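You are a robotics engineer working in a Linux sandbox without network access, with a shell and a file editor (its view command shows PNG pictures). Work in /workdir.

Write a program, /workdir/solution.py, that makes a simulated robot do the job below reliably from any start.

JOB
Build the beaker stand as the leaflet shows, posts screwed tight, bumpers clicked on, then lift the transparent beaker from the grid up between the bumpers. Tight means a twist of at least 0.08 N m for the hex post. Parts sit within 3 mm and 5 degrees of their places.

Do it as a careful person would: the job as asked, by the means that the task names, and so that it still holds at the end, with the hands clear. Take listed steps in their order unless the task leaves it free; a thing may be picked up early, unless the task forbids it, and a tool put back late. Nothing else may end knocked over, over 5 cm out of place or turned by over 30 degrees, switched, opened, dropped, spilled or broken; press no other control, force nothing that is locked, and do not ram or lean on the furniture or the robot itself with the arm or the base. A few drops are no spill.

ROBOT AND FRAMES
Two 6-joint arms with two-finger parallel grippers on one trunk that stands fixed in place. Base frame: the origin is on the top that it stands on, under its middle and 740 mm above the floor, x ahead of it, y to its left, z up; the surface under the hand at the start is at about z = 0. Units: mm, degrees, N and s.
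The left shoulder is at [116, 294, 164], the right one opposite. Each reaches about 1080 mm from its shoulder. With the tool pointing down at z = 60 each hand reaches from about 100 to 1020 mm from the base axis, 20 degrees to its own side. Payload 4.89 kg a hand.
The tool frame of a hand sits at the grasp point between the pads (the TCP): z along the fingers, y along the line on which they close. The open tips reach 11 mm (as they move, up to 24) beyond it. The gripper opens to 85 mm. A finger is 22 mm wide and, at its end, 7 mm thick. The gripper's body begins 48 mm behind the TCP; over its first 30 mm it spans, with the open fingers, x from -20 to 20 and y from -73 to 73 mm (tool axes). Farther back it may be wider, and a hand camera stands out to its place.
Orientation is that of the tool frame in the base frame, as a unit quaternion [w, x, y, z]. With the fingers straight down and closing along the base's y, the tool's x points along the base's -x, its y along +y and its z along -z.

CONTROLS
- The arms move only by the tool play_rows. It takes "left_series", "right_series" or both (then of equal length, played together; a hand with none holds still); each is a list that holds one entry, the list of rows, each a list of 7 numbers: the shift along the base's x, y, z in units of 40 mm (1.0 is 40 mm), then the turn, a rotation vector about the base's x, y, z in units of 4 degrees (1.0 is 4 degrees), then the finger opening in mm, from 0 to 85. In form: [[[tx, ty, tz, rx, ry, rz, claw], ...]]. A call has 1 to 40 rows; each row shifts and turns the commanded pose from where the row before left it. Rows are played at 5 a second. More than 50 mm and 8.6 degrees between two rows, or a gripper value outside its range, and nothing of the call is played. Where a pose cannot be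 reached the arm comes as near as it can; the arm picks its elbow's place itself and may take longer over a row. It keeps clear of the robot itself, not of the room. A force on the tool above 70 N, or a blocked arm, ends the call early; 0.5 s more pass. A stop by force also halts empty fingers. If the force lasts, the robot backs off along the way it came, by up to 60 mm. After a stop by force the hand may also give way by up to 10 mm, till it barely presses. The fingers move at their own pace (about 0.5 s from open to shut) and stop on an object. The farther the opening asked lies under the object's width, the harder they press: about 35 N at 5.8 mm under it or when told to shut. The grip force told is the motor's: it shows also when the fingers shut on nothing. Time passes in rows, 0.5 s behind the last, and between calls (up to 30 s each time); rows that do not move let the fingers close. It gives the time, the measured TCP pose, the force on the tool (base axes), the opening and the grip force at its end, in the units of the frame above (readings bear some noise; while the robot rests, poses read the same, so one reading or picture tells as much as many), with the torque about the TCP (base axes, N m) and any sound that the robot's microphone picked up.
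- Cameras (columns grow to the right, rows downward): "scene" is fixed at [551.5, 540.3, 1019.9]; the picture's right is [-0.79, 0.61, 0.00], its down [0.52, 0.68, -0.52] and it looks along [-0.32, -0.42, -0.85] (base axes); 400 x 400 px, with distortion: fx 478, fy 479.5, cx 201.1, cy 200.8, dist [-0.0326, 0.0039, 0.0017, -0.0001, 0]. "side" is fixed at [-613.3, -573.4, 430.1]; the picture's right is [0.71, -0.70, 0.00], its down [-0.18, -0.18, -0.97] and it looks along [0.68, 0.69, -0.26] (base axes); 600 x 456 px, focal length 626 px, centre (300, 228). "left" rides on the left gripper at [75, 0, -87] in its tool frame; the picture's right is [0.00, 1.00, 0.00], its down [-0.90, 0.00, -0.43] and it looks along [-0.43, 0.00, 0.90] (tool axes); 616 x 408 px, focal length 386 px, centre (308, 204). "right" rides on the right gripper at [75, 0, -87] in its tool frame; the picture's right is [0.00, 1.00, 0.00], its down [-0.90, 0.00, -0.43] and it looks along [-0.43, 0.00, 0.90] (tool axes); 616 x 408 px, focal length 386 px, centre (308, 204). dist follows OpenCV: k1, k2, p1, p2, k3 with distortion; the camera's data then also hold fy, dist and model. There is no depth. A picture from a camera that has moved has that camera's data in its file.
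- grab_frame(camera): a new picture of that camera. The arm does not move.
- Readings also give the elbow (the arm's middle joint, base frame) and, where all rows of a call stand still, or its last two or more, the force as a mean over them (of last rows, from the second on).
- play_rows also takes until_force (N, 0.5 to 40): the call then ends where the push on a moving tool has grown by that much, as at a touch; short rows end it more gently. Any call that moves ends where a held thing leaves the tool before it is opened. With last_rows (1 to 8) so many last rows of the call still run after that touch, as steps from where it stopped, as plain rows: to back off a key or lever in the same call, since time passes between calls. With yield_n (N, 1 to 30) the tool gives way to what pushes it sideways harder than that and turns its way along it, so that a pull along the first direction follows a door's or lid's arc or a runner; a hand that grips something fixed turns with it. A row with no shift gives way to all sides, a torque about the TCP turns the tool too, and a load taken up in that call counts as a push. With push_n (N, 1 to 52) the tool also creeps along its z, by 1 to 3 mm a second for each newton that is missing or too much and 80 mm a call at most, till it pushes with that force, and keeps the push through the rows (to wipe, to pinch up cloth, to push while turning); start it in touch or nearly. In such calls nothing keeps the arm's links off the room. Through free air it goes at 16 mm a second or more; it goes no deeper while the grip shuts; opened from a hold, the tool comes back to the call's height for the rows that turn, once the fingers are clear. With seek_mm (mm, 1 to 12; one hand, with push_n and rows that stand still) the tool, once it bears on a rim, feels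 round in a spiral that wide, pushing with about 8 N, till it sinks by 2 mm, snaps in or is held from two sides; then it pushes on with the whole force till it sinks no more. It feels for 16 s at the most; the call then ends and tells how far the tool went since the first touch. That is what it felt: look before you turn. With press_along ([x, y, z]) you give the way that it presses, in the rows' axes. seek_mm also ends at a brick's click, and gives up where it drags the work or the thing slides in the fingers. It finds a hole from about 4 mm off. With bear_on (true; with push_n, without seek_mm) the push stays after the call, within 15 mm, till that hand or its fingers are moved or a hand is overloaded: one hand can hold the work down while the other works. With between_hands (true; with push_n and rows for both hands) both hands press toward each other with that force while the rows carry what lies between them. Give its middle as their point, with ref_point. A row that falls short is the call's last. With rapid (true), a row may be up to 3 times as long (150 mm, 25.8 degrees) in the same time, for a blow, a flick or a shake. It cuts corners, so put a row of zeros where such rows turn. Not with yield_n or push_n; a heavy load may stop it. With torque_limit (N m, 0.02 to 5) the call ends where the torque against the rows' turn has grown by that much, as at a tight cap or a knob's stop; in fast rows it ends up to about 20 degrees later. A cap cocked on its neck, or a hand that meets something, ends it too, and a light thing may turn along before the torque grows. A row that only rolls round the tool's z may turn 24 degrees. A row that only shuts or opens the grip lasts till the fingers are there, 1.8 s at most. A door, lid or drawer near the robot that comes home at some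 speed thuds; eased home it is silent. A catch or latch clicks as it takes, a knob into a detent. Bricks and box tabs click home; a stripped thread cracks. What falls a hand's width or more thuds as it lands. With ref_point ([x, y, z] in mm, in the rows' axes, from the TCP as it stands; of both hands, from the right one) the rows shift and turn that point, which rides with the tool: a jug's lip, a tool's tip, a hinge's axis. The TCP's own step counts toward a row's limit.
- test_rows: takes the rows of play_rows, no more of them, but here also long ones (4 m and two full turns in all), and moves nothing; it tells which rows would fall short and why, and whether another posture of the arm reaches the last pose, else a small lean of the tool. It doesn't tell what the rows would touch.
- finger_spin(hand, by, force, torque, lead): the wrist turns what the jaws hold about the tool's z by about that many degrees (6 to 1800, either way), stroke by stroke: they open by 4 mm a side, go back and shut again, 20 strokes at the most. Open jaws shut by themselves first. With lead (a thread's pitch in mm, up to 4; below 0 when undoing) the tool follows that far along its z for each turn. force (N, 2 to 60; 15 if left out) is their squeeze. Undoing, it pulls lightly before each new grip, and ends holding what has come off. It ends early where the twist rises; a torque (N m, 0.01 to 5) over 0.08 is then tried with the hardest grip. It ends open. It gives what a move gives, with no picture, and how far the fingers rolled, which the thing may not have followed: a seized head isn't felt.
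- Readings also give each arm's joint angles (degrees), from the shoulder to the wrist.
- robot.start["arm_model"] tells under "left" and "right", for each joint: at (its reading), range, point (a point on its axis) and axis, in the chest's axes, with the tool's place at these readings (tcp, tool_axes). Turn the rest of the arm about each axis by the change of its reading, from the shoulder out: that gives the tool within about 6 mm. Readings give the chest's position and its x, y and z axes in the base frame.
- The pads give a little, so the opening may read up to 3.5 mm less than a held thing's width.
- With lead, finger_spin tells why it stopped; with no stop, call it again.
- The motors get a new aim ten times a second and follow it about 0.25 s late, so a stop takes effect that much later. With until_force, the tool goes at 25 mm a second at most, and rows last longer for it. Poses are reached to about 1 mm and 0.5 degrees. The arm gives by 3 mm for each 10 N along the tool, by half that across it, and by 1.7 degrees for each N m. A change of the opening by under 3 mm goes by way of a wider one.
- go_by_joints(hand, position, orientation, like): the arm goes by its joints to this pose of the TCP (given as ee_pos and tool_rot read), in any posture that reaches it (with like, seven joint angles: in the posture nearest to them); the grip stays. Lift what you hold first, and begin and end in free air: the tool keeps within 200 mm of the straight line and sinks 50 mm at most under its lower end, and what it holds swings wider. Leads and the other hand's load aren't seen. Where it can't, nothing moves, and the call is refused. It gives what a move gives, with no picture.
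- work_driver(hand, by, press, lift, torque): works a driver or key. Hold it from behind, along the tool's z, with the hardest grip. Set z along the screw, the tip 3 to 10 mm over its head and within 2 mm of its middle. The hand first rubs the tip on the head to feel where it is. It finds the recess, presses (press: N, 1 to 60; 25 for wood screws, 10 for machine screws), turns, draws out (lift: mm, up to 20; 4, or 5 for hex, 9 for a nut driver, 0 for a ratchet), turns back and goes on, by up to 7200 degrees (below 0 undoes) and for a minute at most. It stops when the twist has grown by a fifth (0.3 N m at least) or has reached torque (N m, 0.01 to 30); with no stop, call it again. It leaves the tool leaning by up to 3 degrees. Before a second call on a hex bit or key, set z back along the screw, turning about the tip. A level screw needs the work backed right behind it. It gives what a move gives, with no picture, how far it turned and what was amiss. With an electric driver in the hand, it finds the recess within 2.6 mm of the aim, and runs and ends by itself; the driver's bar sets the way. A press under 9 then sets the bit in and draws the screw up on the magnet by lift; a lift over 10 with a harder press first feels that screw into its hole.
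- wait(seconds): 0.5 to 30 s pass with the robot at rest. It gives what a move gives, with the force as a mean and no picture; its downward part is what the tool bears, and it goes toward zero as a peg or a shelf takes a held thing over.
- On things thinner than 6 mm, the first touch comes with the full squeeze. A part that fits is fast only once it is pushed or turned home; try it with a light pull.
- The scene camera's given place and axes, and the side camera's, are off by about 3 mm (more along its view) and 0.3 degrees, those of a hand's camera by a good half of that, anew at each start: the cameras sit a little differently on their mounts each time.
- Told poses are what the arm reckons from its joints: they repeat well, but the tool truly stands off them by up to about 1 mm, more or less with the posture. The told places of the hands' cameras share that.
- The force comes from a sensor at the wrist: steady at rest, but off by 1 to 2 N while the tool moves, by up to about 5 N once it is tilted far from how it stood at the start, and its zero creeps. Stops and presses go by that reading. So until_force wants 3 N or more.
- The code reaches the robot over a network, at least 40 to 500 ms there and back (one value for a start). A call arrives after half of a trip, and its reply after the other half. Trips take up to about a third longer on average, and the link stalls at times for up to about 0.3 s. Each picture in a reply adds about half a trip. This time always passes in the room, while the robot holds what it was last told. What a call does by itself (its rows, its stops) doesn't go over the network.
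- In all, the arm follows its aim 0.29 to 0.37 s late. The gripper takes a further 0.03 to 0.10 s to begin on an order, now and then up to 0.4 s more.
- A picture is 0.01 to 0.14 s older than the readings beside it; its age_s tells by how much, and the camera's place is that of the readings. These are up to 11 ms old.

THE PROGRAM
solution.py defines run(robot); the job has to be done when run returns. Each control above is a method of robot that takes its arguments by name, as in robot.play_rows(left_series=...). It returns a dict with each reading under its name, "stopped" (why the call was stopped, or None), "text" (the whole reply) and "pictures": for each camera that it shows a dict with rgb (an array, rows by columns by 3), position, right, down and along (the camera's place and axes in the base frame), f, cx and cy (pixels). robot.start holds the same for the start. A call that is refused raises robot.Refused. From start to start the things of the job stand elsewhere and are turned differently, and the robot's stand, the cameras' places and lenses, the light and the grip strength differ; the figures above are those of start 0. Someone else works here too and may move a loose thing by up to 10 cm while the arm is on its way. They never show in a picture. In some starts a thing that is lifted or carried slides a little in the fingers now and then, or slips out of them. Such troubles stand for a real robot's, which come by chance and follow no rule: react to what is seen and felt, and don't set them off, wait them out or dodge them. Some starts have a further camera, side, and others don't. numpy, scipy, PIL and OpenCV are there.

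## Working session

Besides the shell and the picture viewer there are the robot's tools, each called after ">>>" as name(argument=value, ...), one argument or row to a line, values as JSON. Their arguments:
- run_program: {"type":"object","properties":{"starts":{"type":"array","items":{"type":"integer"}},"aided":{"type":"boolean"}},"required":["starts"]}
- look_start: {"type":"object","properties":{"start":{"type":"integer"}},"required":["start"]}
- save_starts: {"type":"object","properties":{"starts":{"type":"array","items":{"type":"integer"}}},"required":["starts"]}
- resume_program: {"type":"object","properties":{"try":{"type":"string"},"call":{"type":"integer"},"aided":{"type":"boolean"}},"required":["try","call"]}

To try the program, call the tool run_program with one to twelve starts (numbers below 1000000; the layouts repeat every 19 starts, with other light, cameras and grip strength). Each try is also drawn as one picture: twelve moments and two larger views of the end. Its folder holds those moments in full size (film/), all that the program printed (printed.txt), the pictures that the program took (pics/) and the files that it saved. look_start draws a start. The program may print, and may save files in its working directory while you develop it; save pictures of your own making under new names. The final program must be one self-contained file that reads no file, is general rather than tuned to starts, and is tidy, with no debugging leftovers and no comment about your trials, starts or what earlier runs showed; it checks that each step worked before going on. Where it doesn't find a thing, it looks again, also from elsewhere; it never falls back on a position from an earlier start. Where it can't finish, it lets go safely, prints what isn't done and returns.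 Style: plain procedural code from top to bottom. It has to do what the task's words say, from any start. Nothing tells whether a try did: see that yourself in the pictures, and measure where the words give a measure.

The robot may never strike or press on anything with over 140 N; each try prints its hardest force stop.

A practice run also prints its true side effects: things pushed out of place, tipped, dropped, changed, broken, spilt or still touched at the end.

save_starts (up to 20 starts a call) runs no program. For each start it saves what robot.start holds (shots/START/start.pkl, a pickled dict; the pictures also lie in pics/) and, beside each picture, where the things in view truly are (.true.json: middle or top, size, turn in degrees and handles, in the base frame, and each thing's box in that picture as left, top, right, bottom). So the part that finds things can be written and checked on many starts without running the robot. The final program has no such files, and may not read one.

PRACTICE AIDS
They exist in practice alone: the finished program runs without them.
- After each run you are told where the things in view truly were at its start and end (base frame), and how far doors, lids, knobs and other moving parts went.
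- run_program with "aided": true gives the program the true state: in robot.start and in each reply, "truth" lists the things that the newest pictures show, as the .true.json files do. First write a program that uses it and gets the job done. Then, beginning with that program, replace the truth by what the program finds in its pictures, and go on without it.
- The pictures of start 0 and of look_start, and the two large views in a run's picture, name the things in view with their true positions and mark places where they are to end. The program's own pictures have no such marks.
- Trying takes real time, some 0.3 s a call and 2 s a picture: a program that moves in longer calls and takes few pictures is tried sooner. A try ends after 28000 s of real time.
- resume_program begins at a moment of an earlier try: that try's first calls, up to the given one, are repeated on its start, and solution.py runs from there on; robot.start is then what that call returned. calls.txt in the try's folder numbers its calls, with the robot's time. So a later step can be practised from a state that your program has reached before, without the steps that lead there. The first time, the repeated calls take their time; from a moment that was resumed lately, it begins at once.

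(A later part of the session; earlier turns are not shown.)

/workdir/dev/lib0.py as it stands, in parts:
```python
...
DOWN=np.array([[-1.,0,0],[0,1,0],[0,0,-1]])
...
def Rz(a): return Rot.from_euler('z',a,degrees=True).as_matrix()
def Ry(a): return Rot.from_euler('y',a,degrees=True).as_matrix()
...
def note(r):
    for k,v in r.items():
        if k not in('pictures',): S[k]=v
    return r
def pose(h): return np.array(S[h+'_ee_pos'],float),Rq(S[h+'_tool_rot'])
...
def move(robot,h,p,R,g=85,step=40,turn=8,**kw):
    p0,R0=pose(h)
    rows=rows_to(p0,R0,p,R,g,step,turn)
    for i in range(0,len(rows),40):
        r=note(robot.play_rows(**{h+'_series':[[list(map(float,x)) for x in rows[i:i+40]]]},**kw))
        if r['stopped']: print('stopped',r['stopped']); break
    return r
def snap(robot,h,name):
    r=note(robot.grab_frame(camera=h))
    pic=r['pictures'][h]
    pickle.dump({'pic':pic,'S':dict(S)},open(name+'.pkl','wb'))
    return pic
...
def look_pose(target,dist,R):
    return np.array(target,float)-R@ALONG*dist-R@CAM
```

>>> run_program(
  starts=[1],
  aided=true,
)

```text
start 1: the program ran to its end; ended at 21 s after 21 calls; force stops 0; side effects: none; picture: runs/003_start1/film.png
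truly, at the start (base frame, mm): brass spacer middle [517.0, 90.0, 35.0], turned 50.0 degrees; brass spacer middle [148.0, -14.0, 35.0], turned -139.0 degrees; brass spacer middle [468.0, -22.0, 35.0], turned -93.0 degrees; brass spacer middle [475.0, 290.0, 35.0], turned -51.0 degrees; plain deck middle [266.0, 229.0, 20.0], turned 121.0 degrees; pinned deck middle [374.0, -462.0, 24.0], turned -148.0 degrees; small transparent beaker middle [353.0, -273.0, 72.0], turned 35.0 degrees; hex post middle [285.0, 45.0, 44.0], turned -90.0 degrees; hex post middle [340.0, 45.0, 44.0], turned -90.0 degrees; hex post middle [342.0, -16.0, 22.0], turned 3.0 degrees; hex post middle [450.0, 45.0, 44.0], turned -90.0 degrees; guide bumper middle [203.0, -77.0, 11.0], turned -98.0 degrees; guide bumper middle [261.0, -19.0, 11.0], turned -90.0 degrees; guide bumper middle [257.0, -193.0, 11.0], turned 165.0 degrees; guide bumper middle [206.0, -123.0, 11.0], turned -66.0 degrees; leaflet middle [665.0, -129.0, 133.0], turned -86.0 degrees
truly, at the end (base frame, mm): brass spacer middle [517.0, 90.0, 35.0], turned 50.0 degrees; brass spacer middle [148.0, -14.0, 35.0], turned -139.0 degrees; brass spacer middle [468.0, -22.0, 35.0], turned -93.0 degrees; brass spacer middle [475.0, 290.0, 35.0], turned -51.0 degrees; plain deck middle [266.0, 229.0, 20.0], turned 121.0 degrees; pinned deck middle [374.0, -462.0, 24.0], turned -148.0 degrees; small transparent beaker middle [353.0, -273.0, 72.0], turned 35.0 degrees; hex post middle [285.0, 45.0, 44.0], turned -90.0 degrees; hex post middle [340.0, 45.0, 44.0], turned -90.0 degrees; hex post middle [342.0, -16.0, 22.0], turned 3.0 degrees; hex post middle [450.0, 45.0, 44.0], turned -90.0 degrees; guide bumper middle [203.0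, -77.0, 11.0], turned -98.0 degrees; guide bumper middle [261.0, -19.0, 11.0], turned -90.0 degrees; guide bumper middle [257.0, -193.0, 11.0], turned 165.0 degrees; guide bumper middle [206.0, -123.0, 11.0], turned -66.0 degrees; parts bin middle [648.0, 360.0, 63.0], turned -86.0 degrees
0], 'yaw': -98.0, 'tilt': 0, 'foot_top_z': [0.0, 21.0]}, {'name': 'guide bumper', 'centre': [261.0, -19.0, 11.0], 'size': [17.0, 17.0, 21.0], 'yaw': -90.0, 'tilt': 0, 'foot_top_z': [0.0, 21.0]}, {'name': 'guide bumper', 'centre': [257.0, -193.0, 11.0], 'size': [17.0, 17.0, 21.0], 'yaw': 165.0, 'tilt': 0, 'foot_top_z': [0.0, 21.0]}, {'name': 'guide bumper', 'centre': [206.0, -123.0, 11.0], 'size': [17.0, 17.0, 21.0], 'yaw': -66.0, 'tilt': 0, 'foot_top_z': [0.0, 21.0]}, {'name': 'leaflet', 'centre': [665.0, -129.0, 133.0], 'size': [420.0, 193.0, 265.0], 'yaw': -86.0, 'tilt': 0, 'foot_top_z': [0.0, 265.0]}]
['Refused', 'start']
clock: 1.9
left_ee_pos: [399.7, 349.7, 300.6]
left_tool_rot: [0.002, 0.0, 1.0, -0.002]
left_force: [-0.5, -0.2, -0.3]
left_ft_torque: [0.06, -0.09, 0.0]
left_opening: 85.1
left_grip_force: 0.2
left_joint angles: [-11.2, -24.0, 0.0, 115.5, 91.6, 89.8, -11.2]
left_elbow: [-108.2, 380.2, 552.0]
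right_ee_pos: [526.6, -193.0, 291.5]
right_tool_rot: [0.001, -0.001, 1.0, 0.001]
right_force: [0.3, 0.7, -0.3]
right_ft_torque: [-0.12, 0.04, 0.0]
right_opening: 85.1
right_grip_force: 0.0
right_joint angles: [10.9, 1.7, 0.0, 96.4, 98.2, 89.9, 10.8]
right_elbow: [71.1, -411.1, 589.0]
left joints allow a turn about the tool's z of: [160.0, -180.0]
chest position: [0.2, -0.1, 164.0]
chest axes: [[1.0, 0.0001, 0.0], [-0.0001, 1.0, 0.0], [0.0, 0.0, 1.0]]
dict_keys(['stopped', 'text', 'clock', 'left_ee_pos', 'left_tool_rot', 'left_force', 'left_ft_torque', 'left_opening', 'left_grip_force', 'left_joint angles', 'left_elbow', 'right_ee_pos', 'right_tool_rot', 'right_force', 'right_ft_torque', 'right_opening', 'right_grip_force', 'right_joint angles', 'right_elbow', "left joints allow a turn about the tool's z of", 'chest position', 'chest axes', 'truth', 'pictures']) []
[ 402.17998669 -129.          332.87634611] [401.9, -129.8, 333.1] 3.6 None
[598.82680701 -10.         282.33609448] [599.0, -9.3, 281.7] 5.7 None
[ 598.82680701 -130.          282.33609448] [598.8, -129.9, 282.7] 7.3 None
[ 598.82680701 -250.          282.33609448] [599.2, -249.8, 282.5] 9.0 None
[548.82680701 -10.         212.33609448] [548.1, -9.5, 212.2] 11.3 None
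[ 548.82680701 -130.          212.33609448] [549.1, -130.2, 212.5] 13.0 None
[ 548.82680701 -250.          212.33609448] [549.0, -250.5, 211.9] 14.5 None
[508.82680701 -30.         142.33609448] [509.0, -28.7, 141.8] 16.7 None
[ 508.82680701 -220.          142.33609448] [508.8, -220.9, 142.3] 18.6 None
every row is in reach
```

```bash
cd /workdir; ls runs/003_start1 runs/003_start1/pics; cat runs/003_start1/calls.txt | cut -c1-200 | head; cat > dev/mont.py <<'E'
import sys,pickle
from PIL import Image, ImageDraw
# usage: mont.py out cols scale rot files...
out,cols,scale,rot=sys.argv[1],int(sys.argv[2]),float(sys.argv[3]),int(sys.argv[4])
ims=[]
for f in sys.argv[5:]:
    im=Image.fromarray(pickle.load(open(f,'rb'))['pic']['rgb']) if f.endswith('pkl') else Image.open(f).convert('RGB')
    if rot: im=im.rotate(rot,expand=True)
    im=im.resize((int(im.width*scale),int(im.height*scale)),Image.LANCZOS)
    ImageDraw.Draw(im).text((4,4),f.split('/')[-1],fill=(255,255,0))
    ims.append(im)
w=max(i.width for i in ims);h=max(i.height for i in ims)
W=Image.new('RGB',(w*cols,h*((len(ims)+cols-1)//cols)))
for k,i in enumerate(ims): W.paste(i,((k%cols)*w,(k//cols)*h))
W.save(out)
E
python3 dev/mont.py tmp/a.png 3 1 180 runs/003_start1/leaf{1,2,3,4,5,6,7,0,8}.pkl
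```

```text
runs/003_start1:
calls.txt
film
film.png
leaf0.pkl
leaf1.pkl
leaf2.pkl
leaf3.pkl
leaf4.pkl
leaf5.pkl
leaf6.pkl
leaf7.pkl
leaf8.pkl
pics
printed.txt
solution.py

runs/003_start1/pics:
000_left.json
000_left.png
000_right.json
000_right.png
000_scene.json
000_scene.png
000_side.json
000_side.png
003_right.json
003_right.png
006_right.json
006_right.png
008_right.json
008_right.png
010_right.json
010_right.png
013_right.json
013_right.png
015_right.json
015_right.png
017_right.json
017_right.png
020_right.json
020_right.png
022_right.json
022_right.png
1 1.9 s play_rows
2 3.6 s play_rows
3 3.6 s grab_frame
4 5.7 s play_rows
5 5.7 s grab_frame
6 7.3 s play_rows
7 7.4 s grab_frame
8 9.0 s play_rows
9 9.1 s grab_frame
10 11.3 s play_rows
```

View /workdir/tmp/a.png

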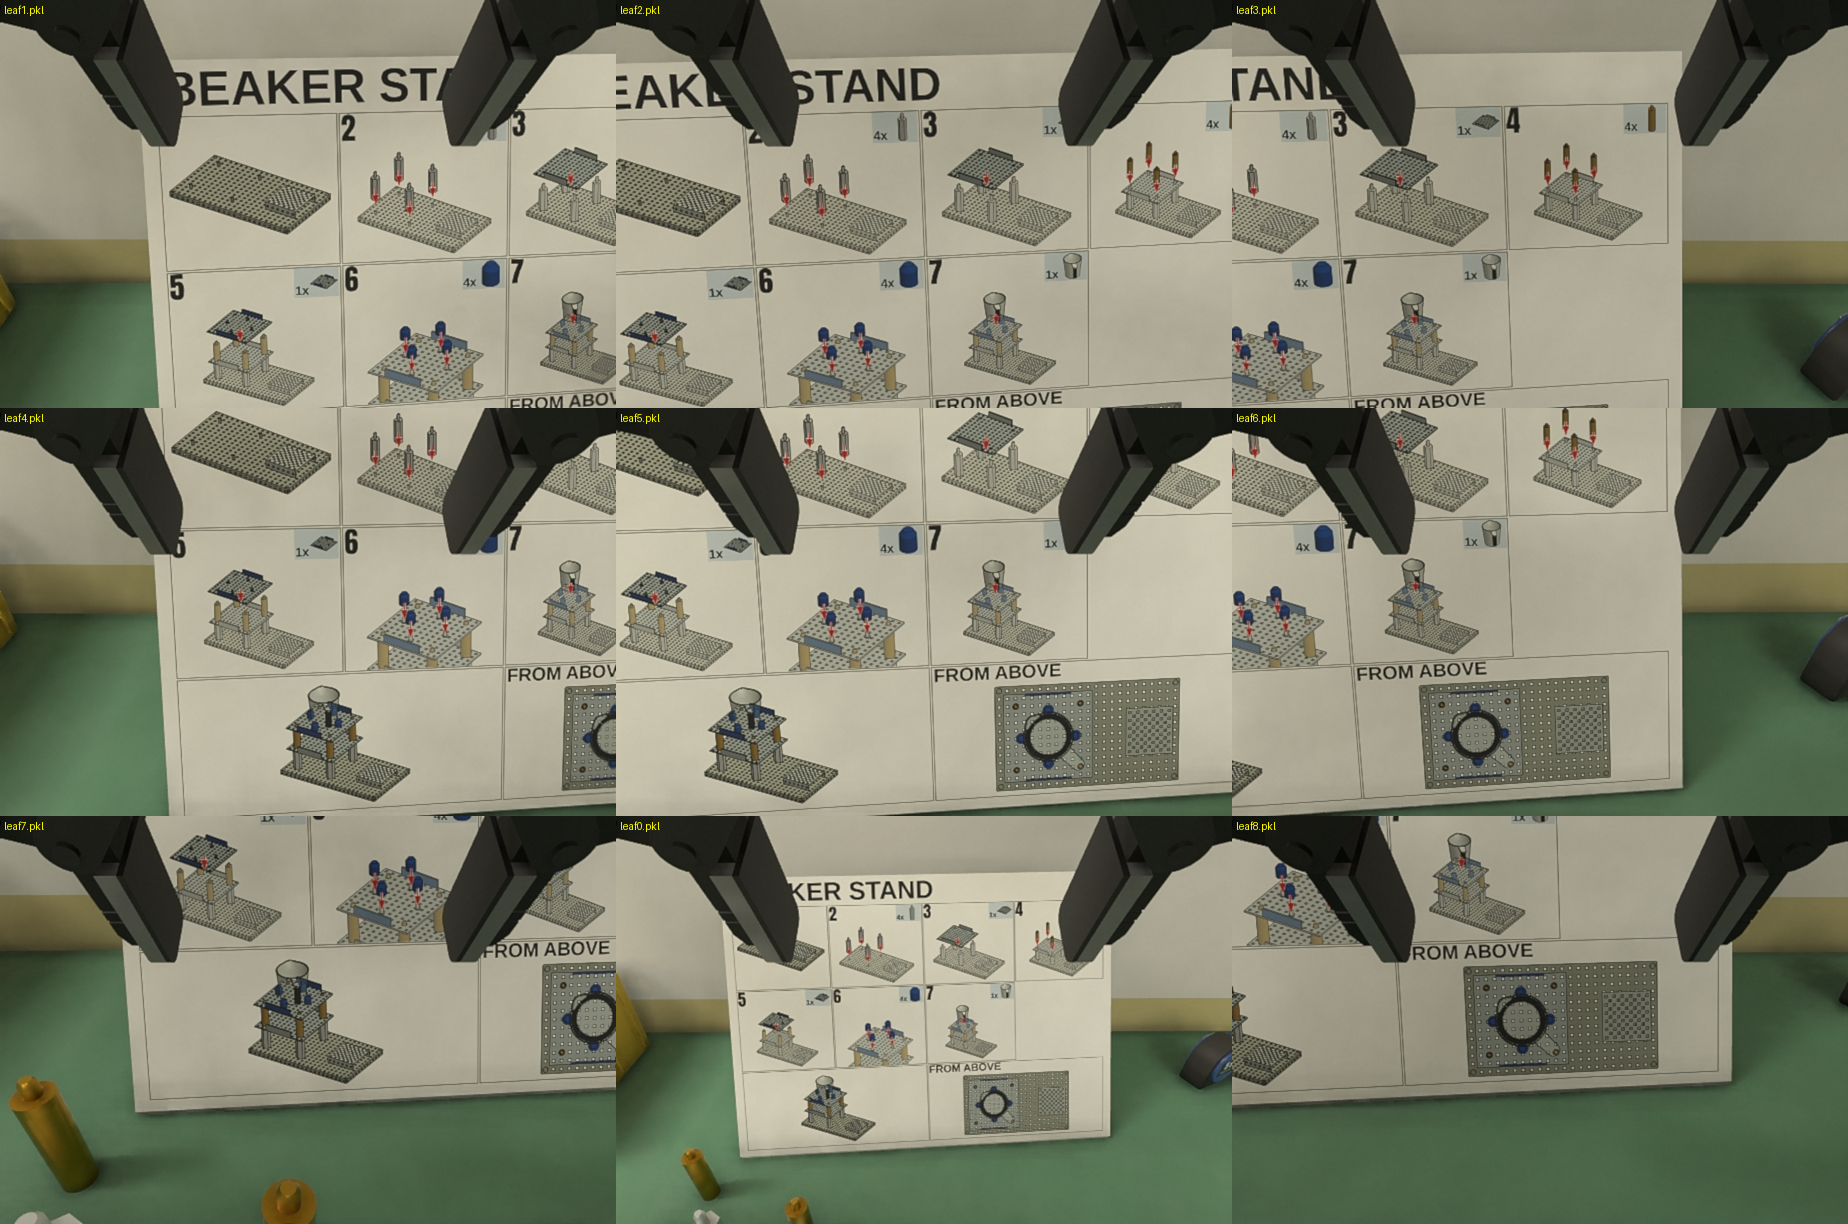

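```bash
cd /workdir; cat > dev/e2.py <<'E'
def run(robot):
    note(robot.start)
    r=move(robot,'left',[400,400,300],DOWN)
    R=Ry(-28)@DOWN
    for i,(t,d) in enumerate([((607,-225,62),145),((600,-25,62),145),((650,-70,135),145),((655,-180,135),145),((690,-170,195),145),((645,20,135),145)]):
        p=look_pose(t,d,R)
        r=move(robot,'right',p,R)
        snap(robot,'right','leaf%d'%i)
    move(robot,'right',[450,-200,280],DOWN)
    V=Ry(25.5)@DOWN
    for nm,t,d,R in [('base',(365,-140,12),330,V),('base2',(365,-80,12),200,V),('beaker',(350,-275,70),220,V),('beaker2',(350,-275,70),220,DOWN),('beaker3',(350,-275,70),220,Rz(-90)@Ry(-20)@DOWN),('deck',(374,-462,24),220,V),('deck2',(374,-440,24),220,Rz(-90)@Ry(-20)@DOWN),('bump',(230,-130,10),200,V)]:
        p=look_pose(t,d,R)
        p0,R0=pose('right')
        move(robot,'right',[p0[0],p0[1],max(p0[2],200)],R0)
        move(robot,'right',[p[0],p[1],max(p[2],200)],R)
        r=move(robot,'right',p,R)
        print(nm,p,r['right_ee_pos'],r['clock'],r['stopped'])
        snap(robot,'right',nm)
    move(robot,'right',[400,-400,300],DOWN)
    for nm,t,d,R in [('rack',(365,60,6),260,V),('rack2',(340,45,40),200,DOWN),('pdeck',(266,229,20),220,V),('pdeck2',(290,229,20),220,Rz(90)@Ry(-20)@DOWN)]:
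        p=look_pose(t,d,R)
        p0,R0=pose('left')
        move(robot,'left',[p0[0],p0[1],max(p0[2],200)],R0)
        move(robot,'left',[p[0],p[1],max(p[2],200)],R)
        r=move(robot,'left',p,R)
        print(nm,p,r['left_ee_pos'],r['clock'],r['stopped'])
        snap(robot,'left',nm)
E
cat dev/lib0.py dev/e2.py > solution.py
```

```text
(no output)
```

>>> run_program(
  starts=[1],
)

```text
start 1: the program ran to its end; ended at 75 s after 63 calls; force stops 0; side effects: none; picture: runs/004_start1/film.png
truly, at the start (base frame, mm): brass spacer middle [517.0, 90.0, 35.0], turned 50.0 degrees; brass spacer middle [148.0, -14.0, 35.0], turned -139.0 degrees; brass spacer middle [468.0, -22.0, 35.0], turned -93.0 degrees; brass spacer middle [475.0, 290.0, 35.0], turned -51.0 degrees; plain deck middle [266.0, 229.0, 20.0], turned 121.0 degrees; pinned deck middle [374.0, -462.0, 24.0], turned -148.0 degrees; small transparent beaker middle [353.0, -273.0, 72.0], turned 35.0 degrees; hex post middle [285.0, 45.0, 44.0], turned -90.0 degrees; hex post middle [340.0, 45.0, 44.0], turned -90.0 degrees; hex post middle [342.0, -16.0, 22.0], turned 3.0 degrees; hex post middle [450.0, 45.0, 44.0], turned -90.0 degrees; guide bumper middle [203.0, -77.0, 11.0], turned -98.0 degrees; guide bumper middle [261.0, -19.0, 11.0], turned -90.0 degrees; guide bumper middle [257.0, -193.0, 11.0], turned 165.0 degrees; guide bumper middle [206.0, -123.0, 11.0], turned -66.0 degrees; leaflet middle [665.0, -129.0, 133.0], turned -86.0 degrees
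truly, at the end (base frame, mm): brass spacer middle [517.0, 90.0, 35.0], turned 50.0 degrees; brass spacer middle [148.0, -14.0, 35.0], turned -139.0 degrees; brass spacer middle [468.0, -22.0, 35.0], turned -93.0 degrees; brass spacer middle [475.0, 290.0, 35.0], turned -51.0 degrees; plain deck middle [266.0, 229.0, 20.0], turned 121.0 degrees; pinned deck middle [374.0, -462.0, 24.0], turned -148.0 degrees; small transparent beaker middle [353.0, -273.0, 72.0], turned 35.0 degrees; hex post middle [285.0, 45.0, 44.0], turned -90.0 degrees; hex post middle [340.0, 45.0, 44.0], turned -90.0 degrees; hex post middle [342.0, -16.0, 22.0], turned 3.0 degrees; hex post middle [450.0, 45.0, 44.0], turned -90.0 degrees; guide bumper middle [203.0, -77.0, 11.0], turned -98.0 degrees; guide bumper middle [261.0, -19.0, 11.0], turned -90.0 degrees; guide bumper middle [257.0, -193.0, 11.0], turned 165.0 degrees; guide bumper middle [206.0, -123.0, 11.0], turned -66.0 degrees; tape measure middle [688.0, -520.0, 33.0], turned -65.0 degrees
base [ 395.06748645 -140.          231.2010183 ] [395.4, -140.2, 231.0] 18.7 None
base2 [395.13522214 -80.         101.19539667] [395.4, -80.7, 101.4] 22.3 None
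beaker [ 380.12480127 -275.          179.19626153] [379.7, -275.0, 179.1] 26.5 None
beaker2 [ 330.18  -275.     181.528] [330.2, -275.2, 182.3] 30.2 None
beaker3 [ 350.         -218.23046971  168.02319937] [349.4, -218.2, 167.8] 35.4 None
deck [ 404.12480127 -462.          133.19626153] [403.4, -461.6, 133.2] 41.2 None
deck2 [ 374.         -383.23046971  122.02319937] [373.7, -383.3, 122.0] 47.0 None
bump [ 260.13522214 -130.           99.19539667] [259.8, -130.6, 99.7] 53.0 None
rack [395.10395952  60.         155.19799126] [395.2, 60.2, 155.3] 60.5 None
rack2 [328.8   45.   133.48] [328.8, 44.6, 133.0] 64.5 None
pdeck [296.12480127 229.         129.19626153] [296.4, 229.3, 128.6] 69.0 None
pdeck2 [290.         172.23046971 118.02319937] [290.5, 172.5, 117.9] 74.9 None
```

```bash
cd /workdir; python3 dev/mont.py tmp/a.png 2 1.3 180 runs/004_start1/leaf{0,1,2,3,4,5}.pkl;  python3 dev/mont.py tmp/b.png 2 1.4 180 runs/004_start1/{base,base2,beaker,beaker2,beaker3,bump}.pkl; python3 dev/mont.py tmp/c.png 2 1.4 180 runs/004_start1/{deck,deck2,rack,rack2,pdeck,pdeck2}.pkl
```

```text
(no output)
```

View /workdir/tmp/a.png

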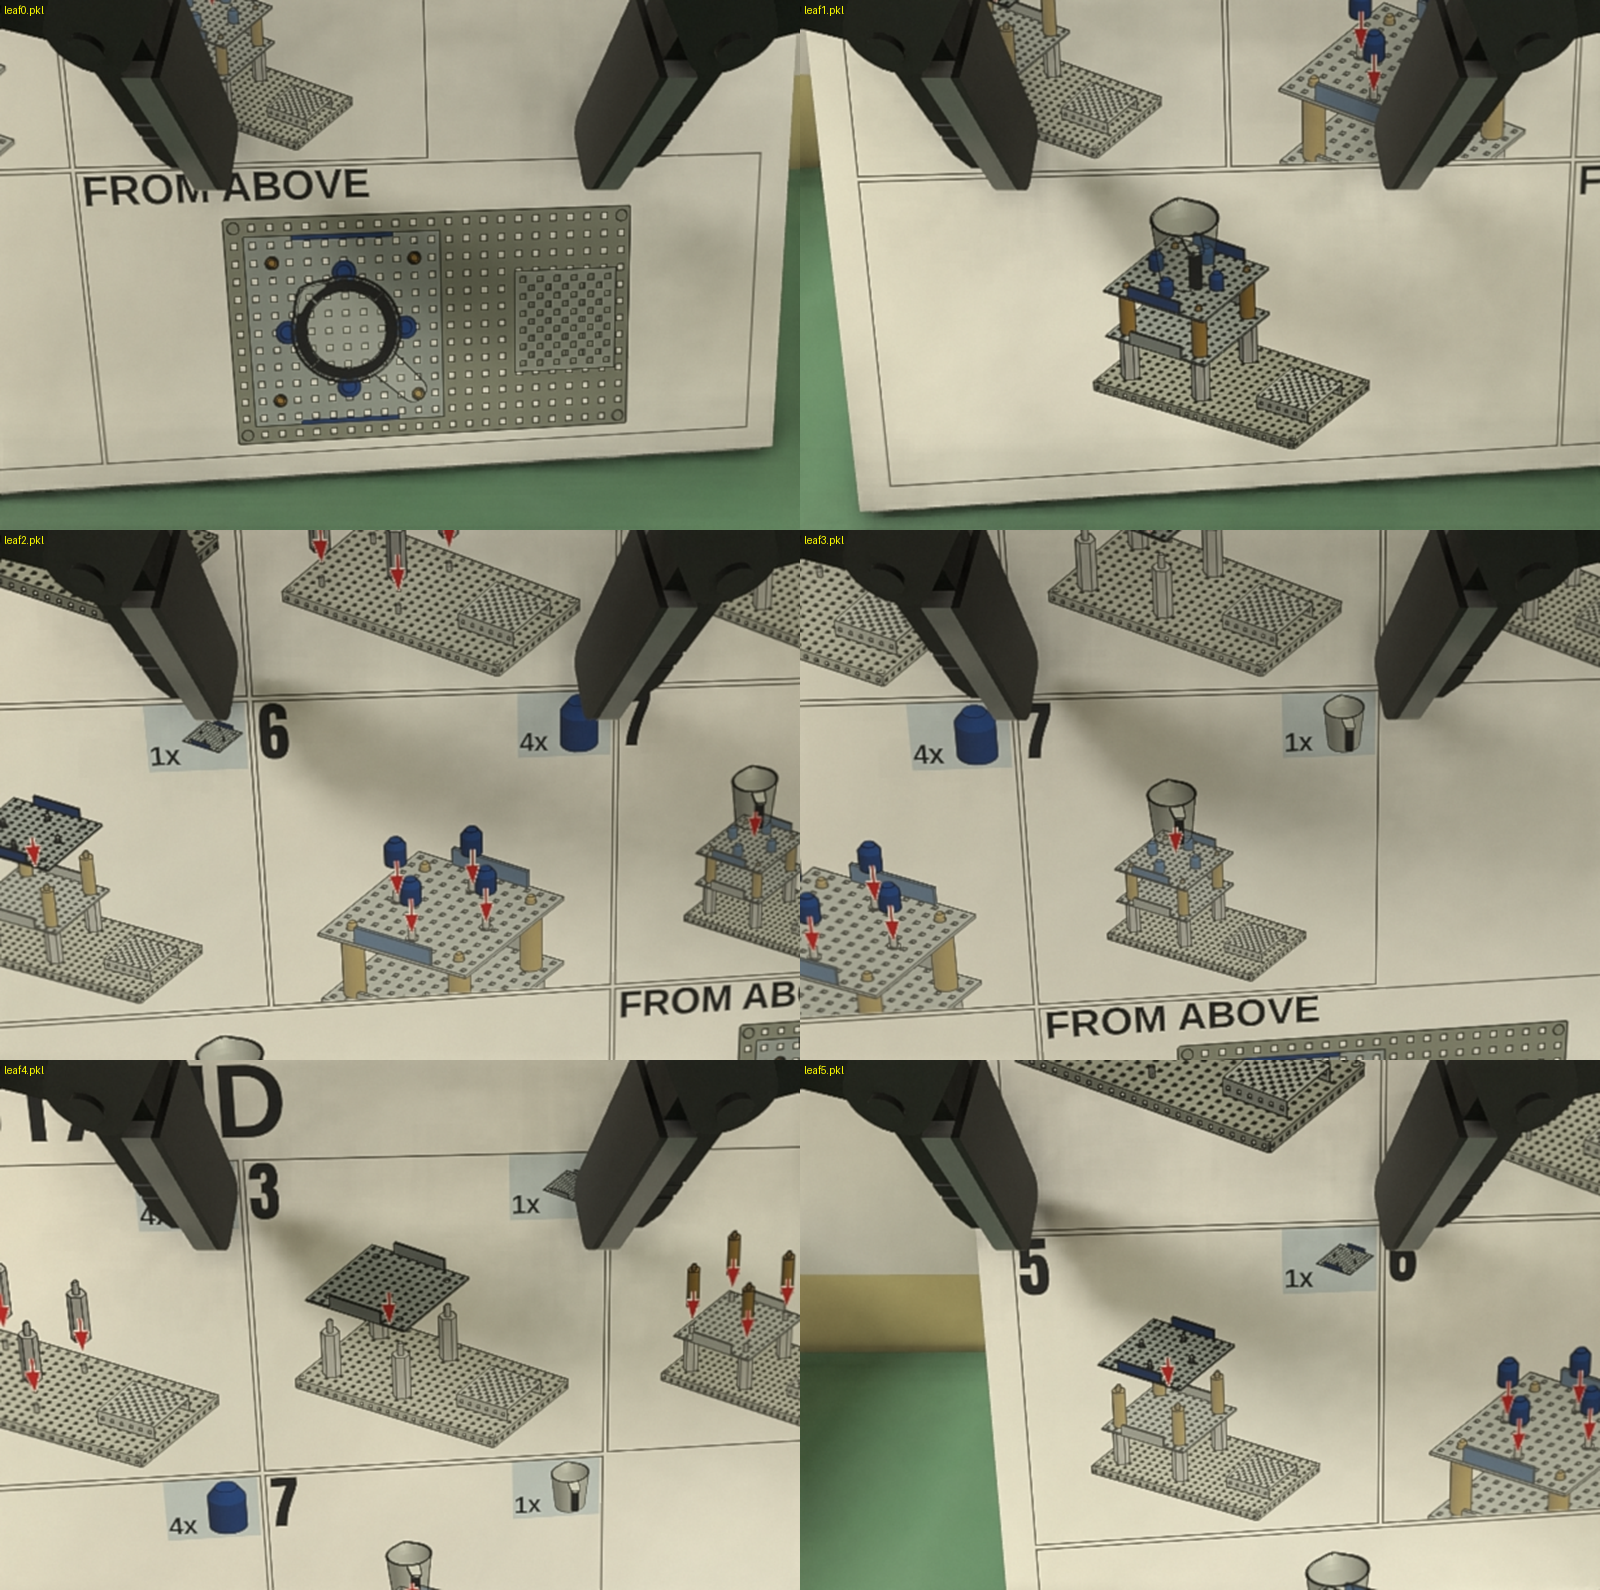

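View /workdir/tmp/b.png

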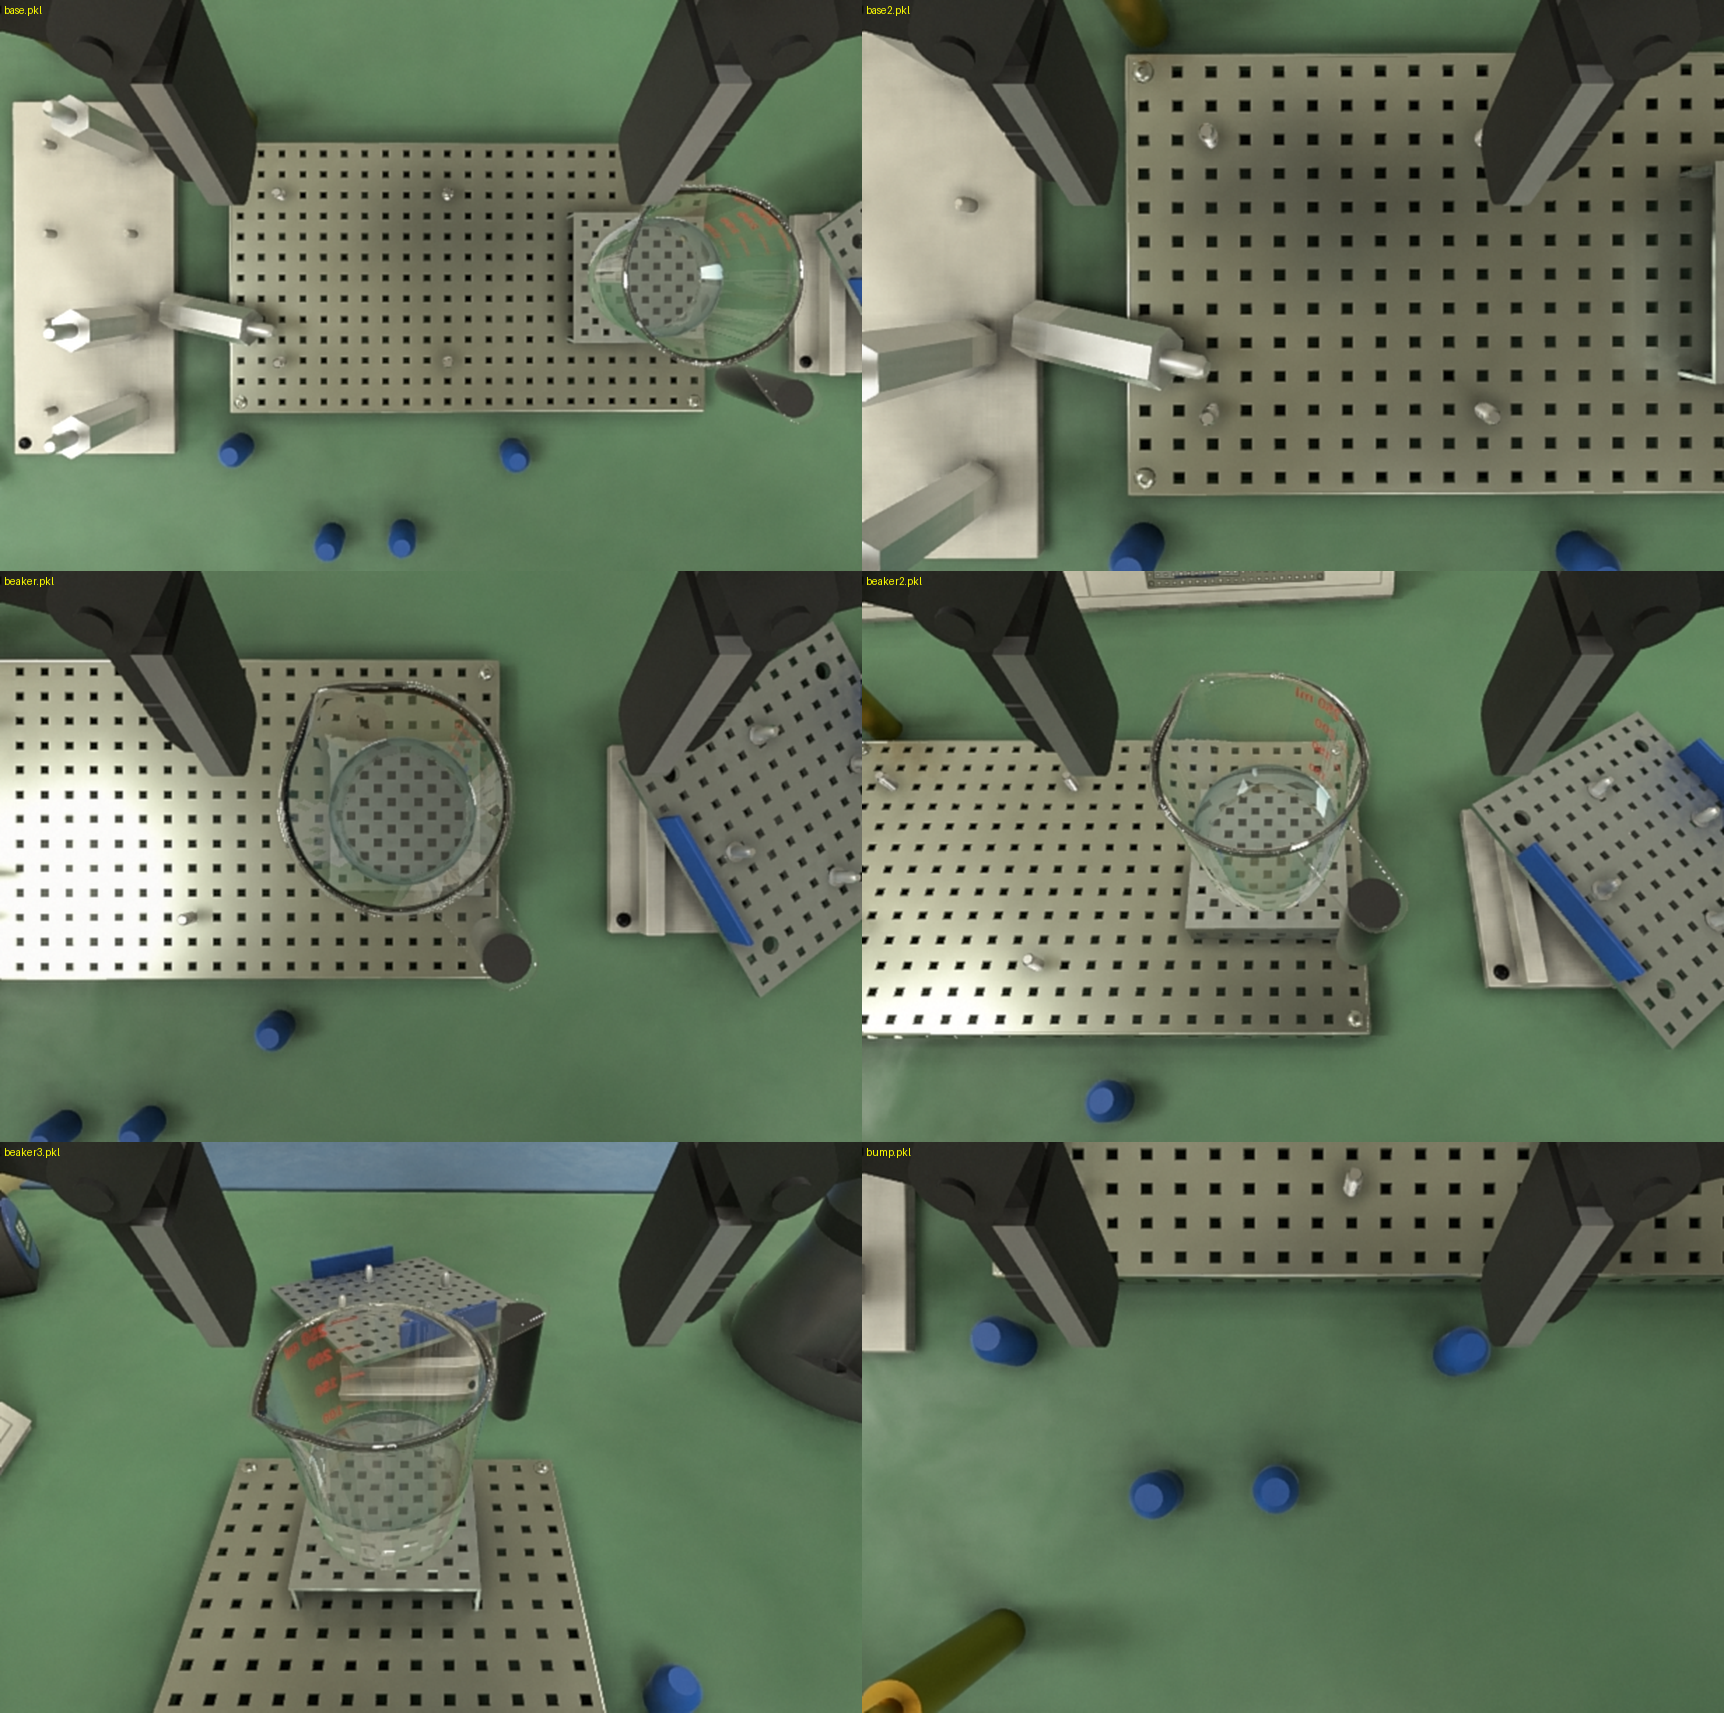

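View /workdir/tmp/c.png

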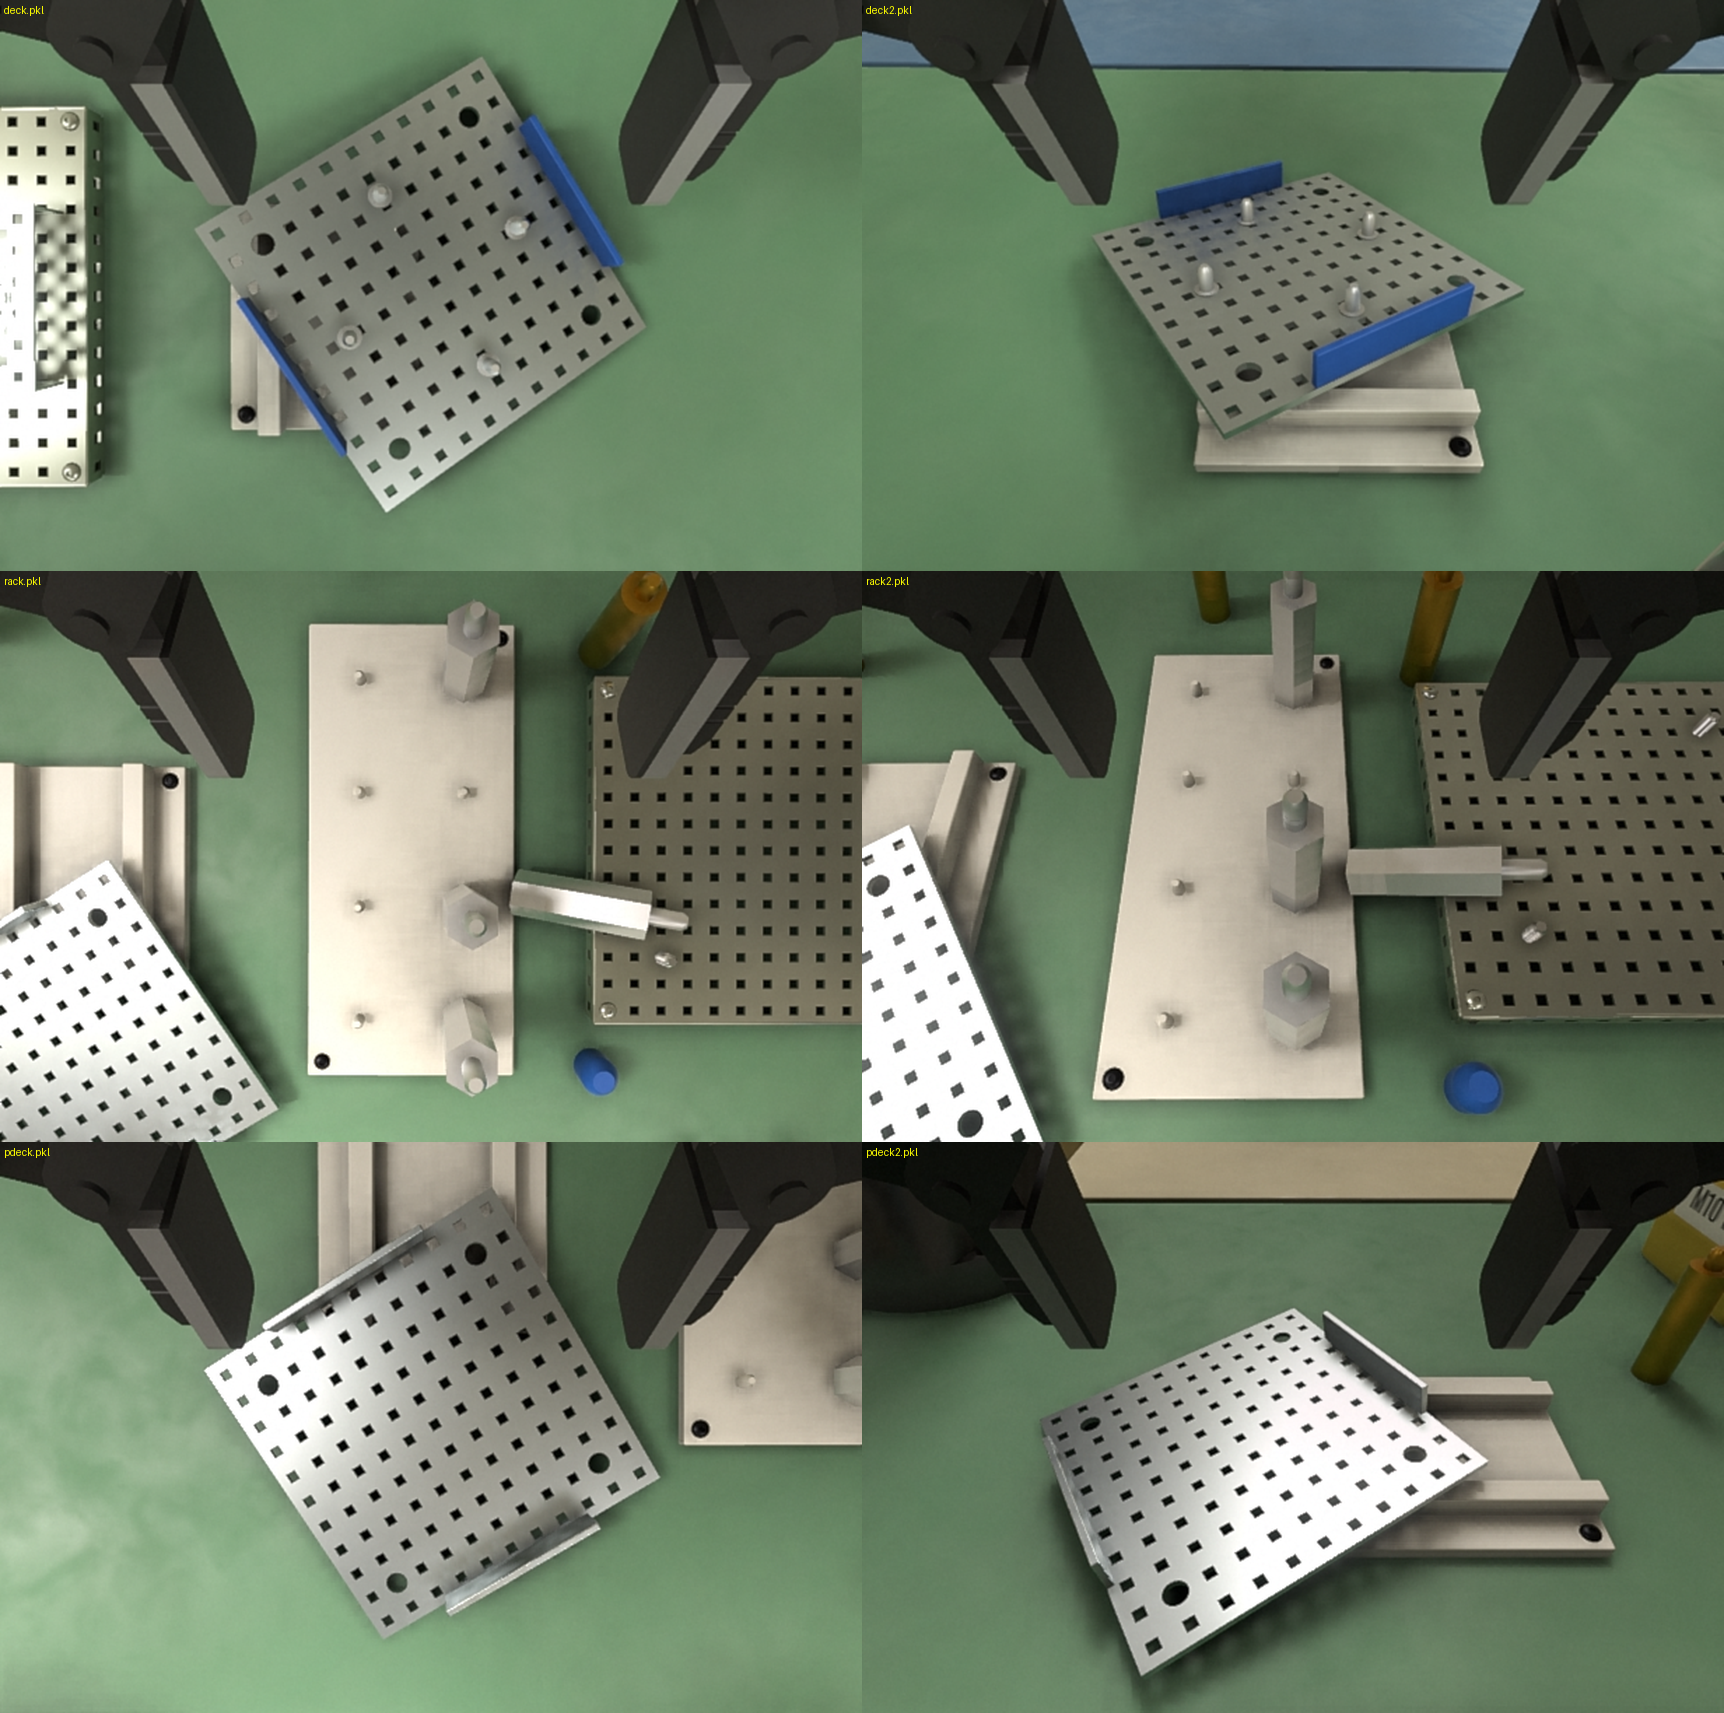

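```bash
cd /workdir; cat > dev/tools.py <<'E'
import numpy as np, pickle, cv2
from PIL import Image
def load(f): return pickle.load(open(f,'rb'))['pic']
def axes(p): return np.array([p['right'],p['down'],p['along']],float)
def proj(p,X):
    c=(np.asarray(X,float)-p['position'])@axes(p).T
    return np.stack([p['cx']+p['f']*c[...,0]/c[...,2],p['cy']+p['f']*c[...,1]/c[...,2]],-1)
def ray(p,uv):
    uv=np.asarray(uv,float)
    d=np.stack([(uv[...,0]-p['cx'])/p['f'],(uv[...,1]-p['cy'])/p['f'],np.ones(uv.shape[:-1])],-1)@axes(p)
    return d/np.linalg.norm(d,axis=-1,keepdims=True)
def onz(p,uv,z):
    d=ray(p,uv); return p['position']+d*((z-p['position'][2])/d[...,2:3])
def ortho(p,x0,x1,y0,y1,z,s=3):
    xs=np.arange(x1,x0,-1/s); ys=np.arange(y1,y0,-1/s)
    X=np.stack(list(np.meshgrid(xs,ys,indexing='ij'))+[np.full((len(xs),len(ys)),z)],-1)
    uv=proj(p,X).astype(np.float32)
    return cv2.remap(p['rgb'],uv[...,0]-.5,uv[...,1]-.5,cv2.INTER_CUBIC)
def tri(ps,uvs):
    A=np.zeros((3,3));b=np.zeros(3)
    for p,uv in zip(ps,uvs):
        d=ray(p,uv);M=np.eye(3)-np.outer(d,d);A+=M;b+=M@p['position']
    return np.linalg.solve(A,b)
def holes(p):
    g=cv2.cvtColor(p['rgb'],cv2.COLOR_RGB2GRAY).astype(np.float32)
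    bg=cv2.morphologyEx(cv2.GaussianBlur(g,(0,0),0.8),cv2.MORPH_CLOSE,np.ones((17,17),np.uint8))
    d=1-g/np.maximum(bg,1)
    n,lab,st,c=cv2.connectedComponentsWithStats((d>0.45).astype(np.uint8))
    return np.array([c[i]+.5 for i in range(1,n) if 6<st[i,4]<200 and st[i,4]>0.55*st[i,2]*st[i,3] and max(st[i,2],st[i,3])<2*min(st[i,2],st[i,3])])
E
python3 - <<'E'
import sys; sys.path.insert(0,'dev')
from tools import *
from scipy.spatial import cKDTree
for nm in ['base','base2','beaker','bump','rack']:
    p=load(f'runs/004_start1/{nm}.pkl')
    h=holes(p)
    for z in (0,20):
        X=onz(p,h,z)[:,:2]
        m=(X[:,0]>280)&(X[:,0]<450)&(X[:,1]>-290)&(X[:,1]<0)
        X=X[m]
        d,i=cKDTree(X).query(X,3)
        dd=d[:,1:].ravel(); dd=dd[abs(dd-np.median(dd))<1]
        print(nm,p['position'],z,len(X),dd.mean().round(3),X.min(0).round(1),X.max(0).round(1))
E
```

```text
base [ 365.1 -139.5  342.7] 0 232 12.978 [ 289.8 -282.4] [447.4 -19. ]
base [ 365.1 -139.5  342.7] 20 235 12.22 [ 294.2 -286.4] [442.6 -26.1]
base2 [365.  -81.4 213.2] 0 203 13.252 [ 287.7 -248.2] [448.5  -5.5]
base2 [365.  -81.4 213.2] 20 203 12.009 [ 294.9 -232.6] [440.6 -12.6]
beaker [ 348.9 -274.4  290.7] 0 168 13.07 [ 289.6 -278.8] [448.4 -54. ]
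beaker [ 348.9 -274.4  290.7] 20 168 12.171 [ 293.7 -278.5] [441.5 -69.1]
bump [ 230.  -130.8  211.5] 0 57 13.267 [ 295.2 -286.1] [339.3 -30.6]
bump [ 230.  -130.8  211.5] 20 57 11.978 [ 289.  -271.4] [329. -40.]
rack [364.9  60.2 265.3] 0 107 13.068 [ 289.1 -146.2] [446.7 -27.7]
rack [364.9  60.2 265.3] 20 107 12.083 [ 294.9 -130.7] [440.6 -21.1]
```

```bash
cd /workdir; cat >> dev/tools.py <<'E'
from scipy.optimize import least_squares
from scipy.spatial.transform import Rotation as Rot
from scipy.spatial import cKDTree
def fitgrid(p,h,c,R,ni,nj,pitch=12.5,tol=(8,5,3,1.5,1)):
    G=np.array([[(i-(ni-1)/2)*pitch,(j-(nj-1)/2)*pitch,0] for i in range(ni) for j in range(nj)])
    c=np.array(c,float)
    for t in tol:
        uv=proj(p,G@R.T+c)
        d,i=cKDTree(h).query(uv); m=d<t
        f=lambda x:(proj(p,G[m]@(Rot.from_rotvec(x[3:]).as_matrix()@R).T+c+x[:3])-h[i[m]]).ravel()
        s=least_squares(f,np.zeros(6),loss='soft_l1',f_scale=.5)
        c=c+s.x[:3];R=Rot.from_rotvec(s.x[3:]).as_matrix()@R
    return c,R,m.sum(),np.sqrt(np.mean(s.fun**2))
def orthoR(p,c,R,hx,hy,z=0,s=4):
    xs=np.arange(hx,-hx,-1/s); ys=np.arange(hy,-hy,-1/s)
    X=np.stack(list(np.meshgrid(xs,ys,indexing='ij'))+[np.full((len(xs),len(ys)),z)],-1)@R.T+c
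    uv=proj(p,X).astype(np.float32)
    return cv2.remap(p['rgb'],uv[...,0]-.5,uv[...,1]-.5,cv2.INTER_CUBIC)
def onplane(p,uv,c,R,z=0):
    d=ray(p,uv)@R; o=(p['position']-c)@R
    return o+d*((z-o[2])/d[...,2:3])
E
python3 - <<'E'
import sys; sys.path.insert(0,'dev')
from tools import *
np.set_printoptions(precision=2,suppress=True)
P={}
for nm in ['base','base2','beaker','beaker2','beaker3','bump','rack','rack2','deck']:
    p=load(f'runs/004_start1/{nm}.pkl')
    h=holes(p)
    c,R,n,e=fitgrid(p,h,[368,-156.5,12],np.eye(3),13,23)
    print(nm,c,Rot.from_matrix(R).as_rotvec(degrees=True),n,e)
    P[nm]=(p,c,R)
# studs from the pictures (montage coordinates -> px)
def px(x,y,col,row): return np.array([616-(x-862*col)/1.4,408-(y-571*row)/1.4])
def tril(obs):
    A=np.zeros((3,3));b=np.zeros(3)
    for nm,uv in obs:
        p,c,R=P[nm]; d=ray(p,uv)@R; o=(p['position']-c)@R
        M=np.eye(3)-np.outer(d,d);A+=M;b+=M@o
    return np.linalg.solve(A,b)
ims=[]
for nm in ['base2','beaker2','rack2']:
    p,c,R=P[nm]
    ims.append(orthoR(p,c+R@[0,72,0],R,85,85,s=3.5))
Image.fromarray(np.hstack(ims)).save('tmp/a.png')
print('top stud', tril([('base2',px(1492,415,1,0)),('beaker',px(183,919,0,1)),('beaker2',px(1028,961,1,1)),('bump',px(1355,1175,1,2))]))
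E
```

```text
base [ 368.43 -150.85   15.28] [0.18 0.04 0.13] 223 0.15447445614218266
base2 [ 368.  -156.5   12. ] [0. 0. 0.] 0 nan
beaker [ 367.89 -153.53   15.04] [ 0.17 -0.16  0.14] 159 0.16568056600366235
beaker2 [ 367.34 -153.43   15.37] [ 0.21 -0.1   0.14] 181 0.18114330170970183
beaker3 [ 365.69 -151.38   14.8 ] [-0.02 -0.04  0.16] 80 0.13707608009296765
bump [ 368.  -156.5   12. ] [0. 0. 0.] 0 nan
rack [ 367.92 -161.48   12.4 ] [-0.07 -0.23  0.14] 107 0.16514082936769886
rack2 [ 367.22 -161.59   12.19] [ 0.08 -0.01  0.1 ] 100 0.1477014275933999
deck [ 367.83 -156.7    13.57] [-0.4  -0.04  0.2 ] 12 0.09805529112515093
top stud [-49.69   3.71   5.14]
numpy/_core/fromnumeric.py:3860: RuntimeWarning: Mean of empty slice.
  return _methods._mean(a, axis=axis, dtype=dtype,
numpy/_core/_methods.py:144: RuntimeWarning: invalid value encountered in scalar divide
  ret = ret.dtype.type(ret / rcount)
```

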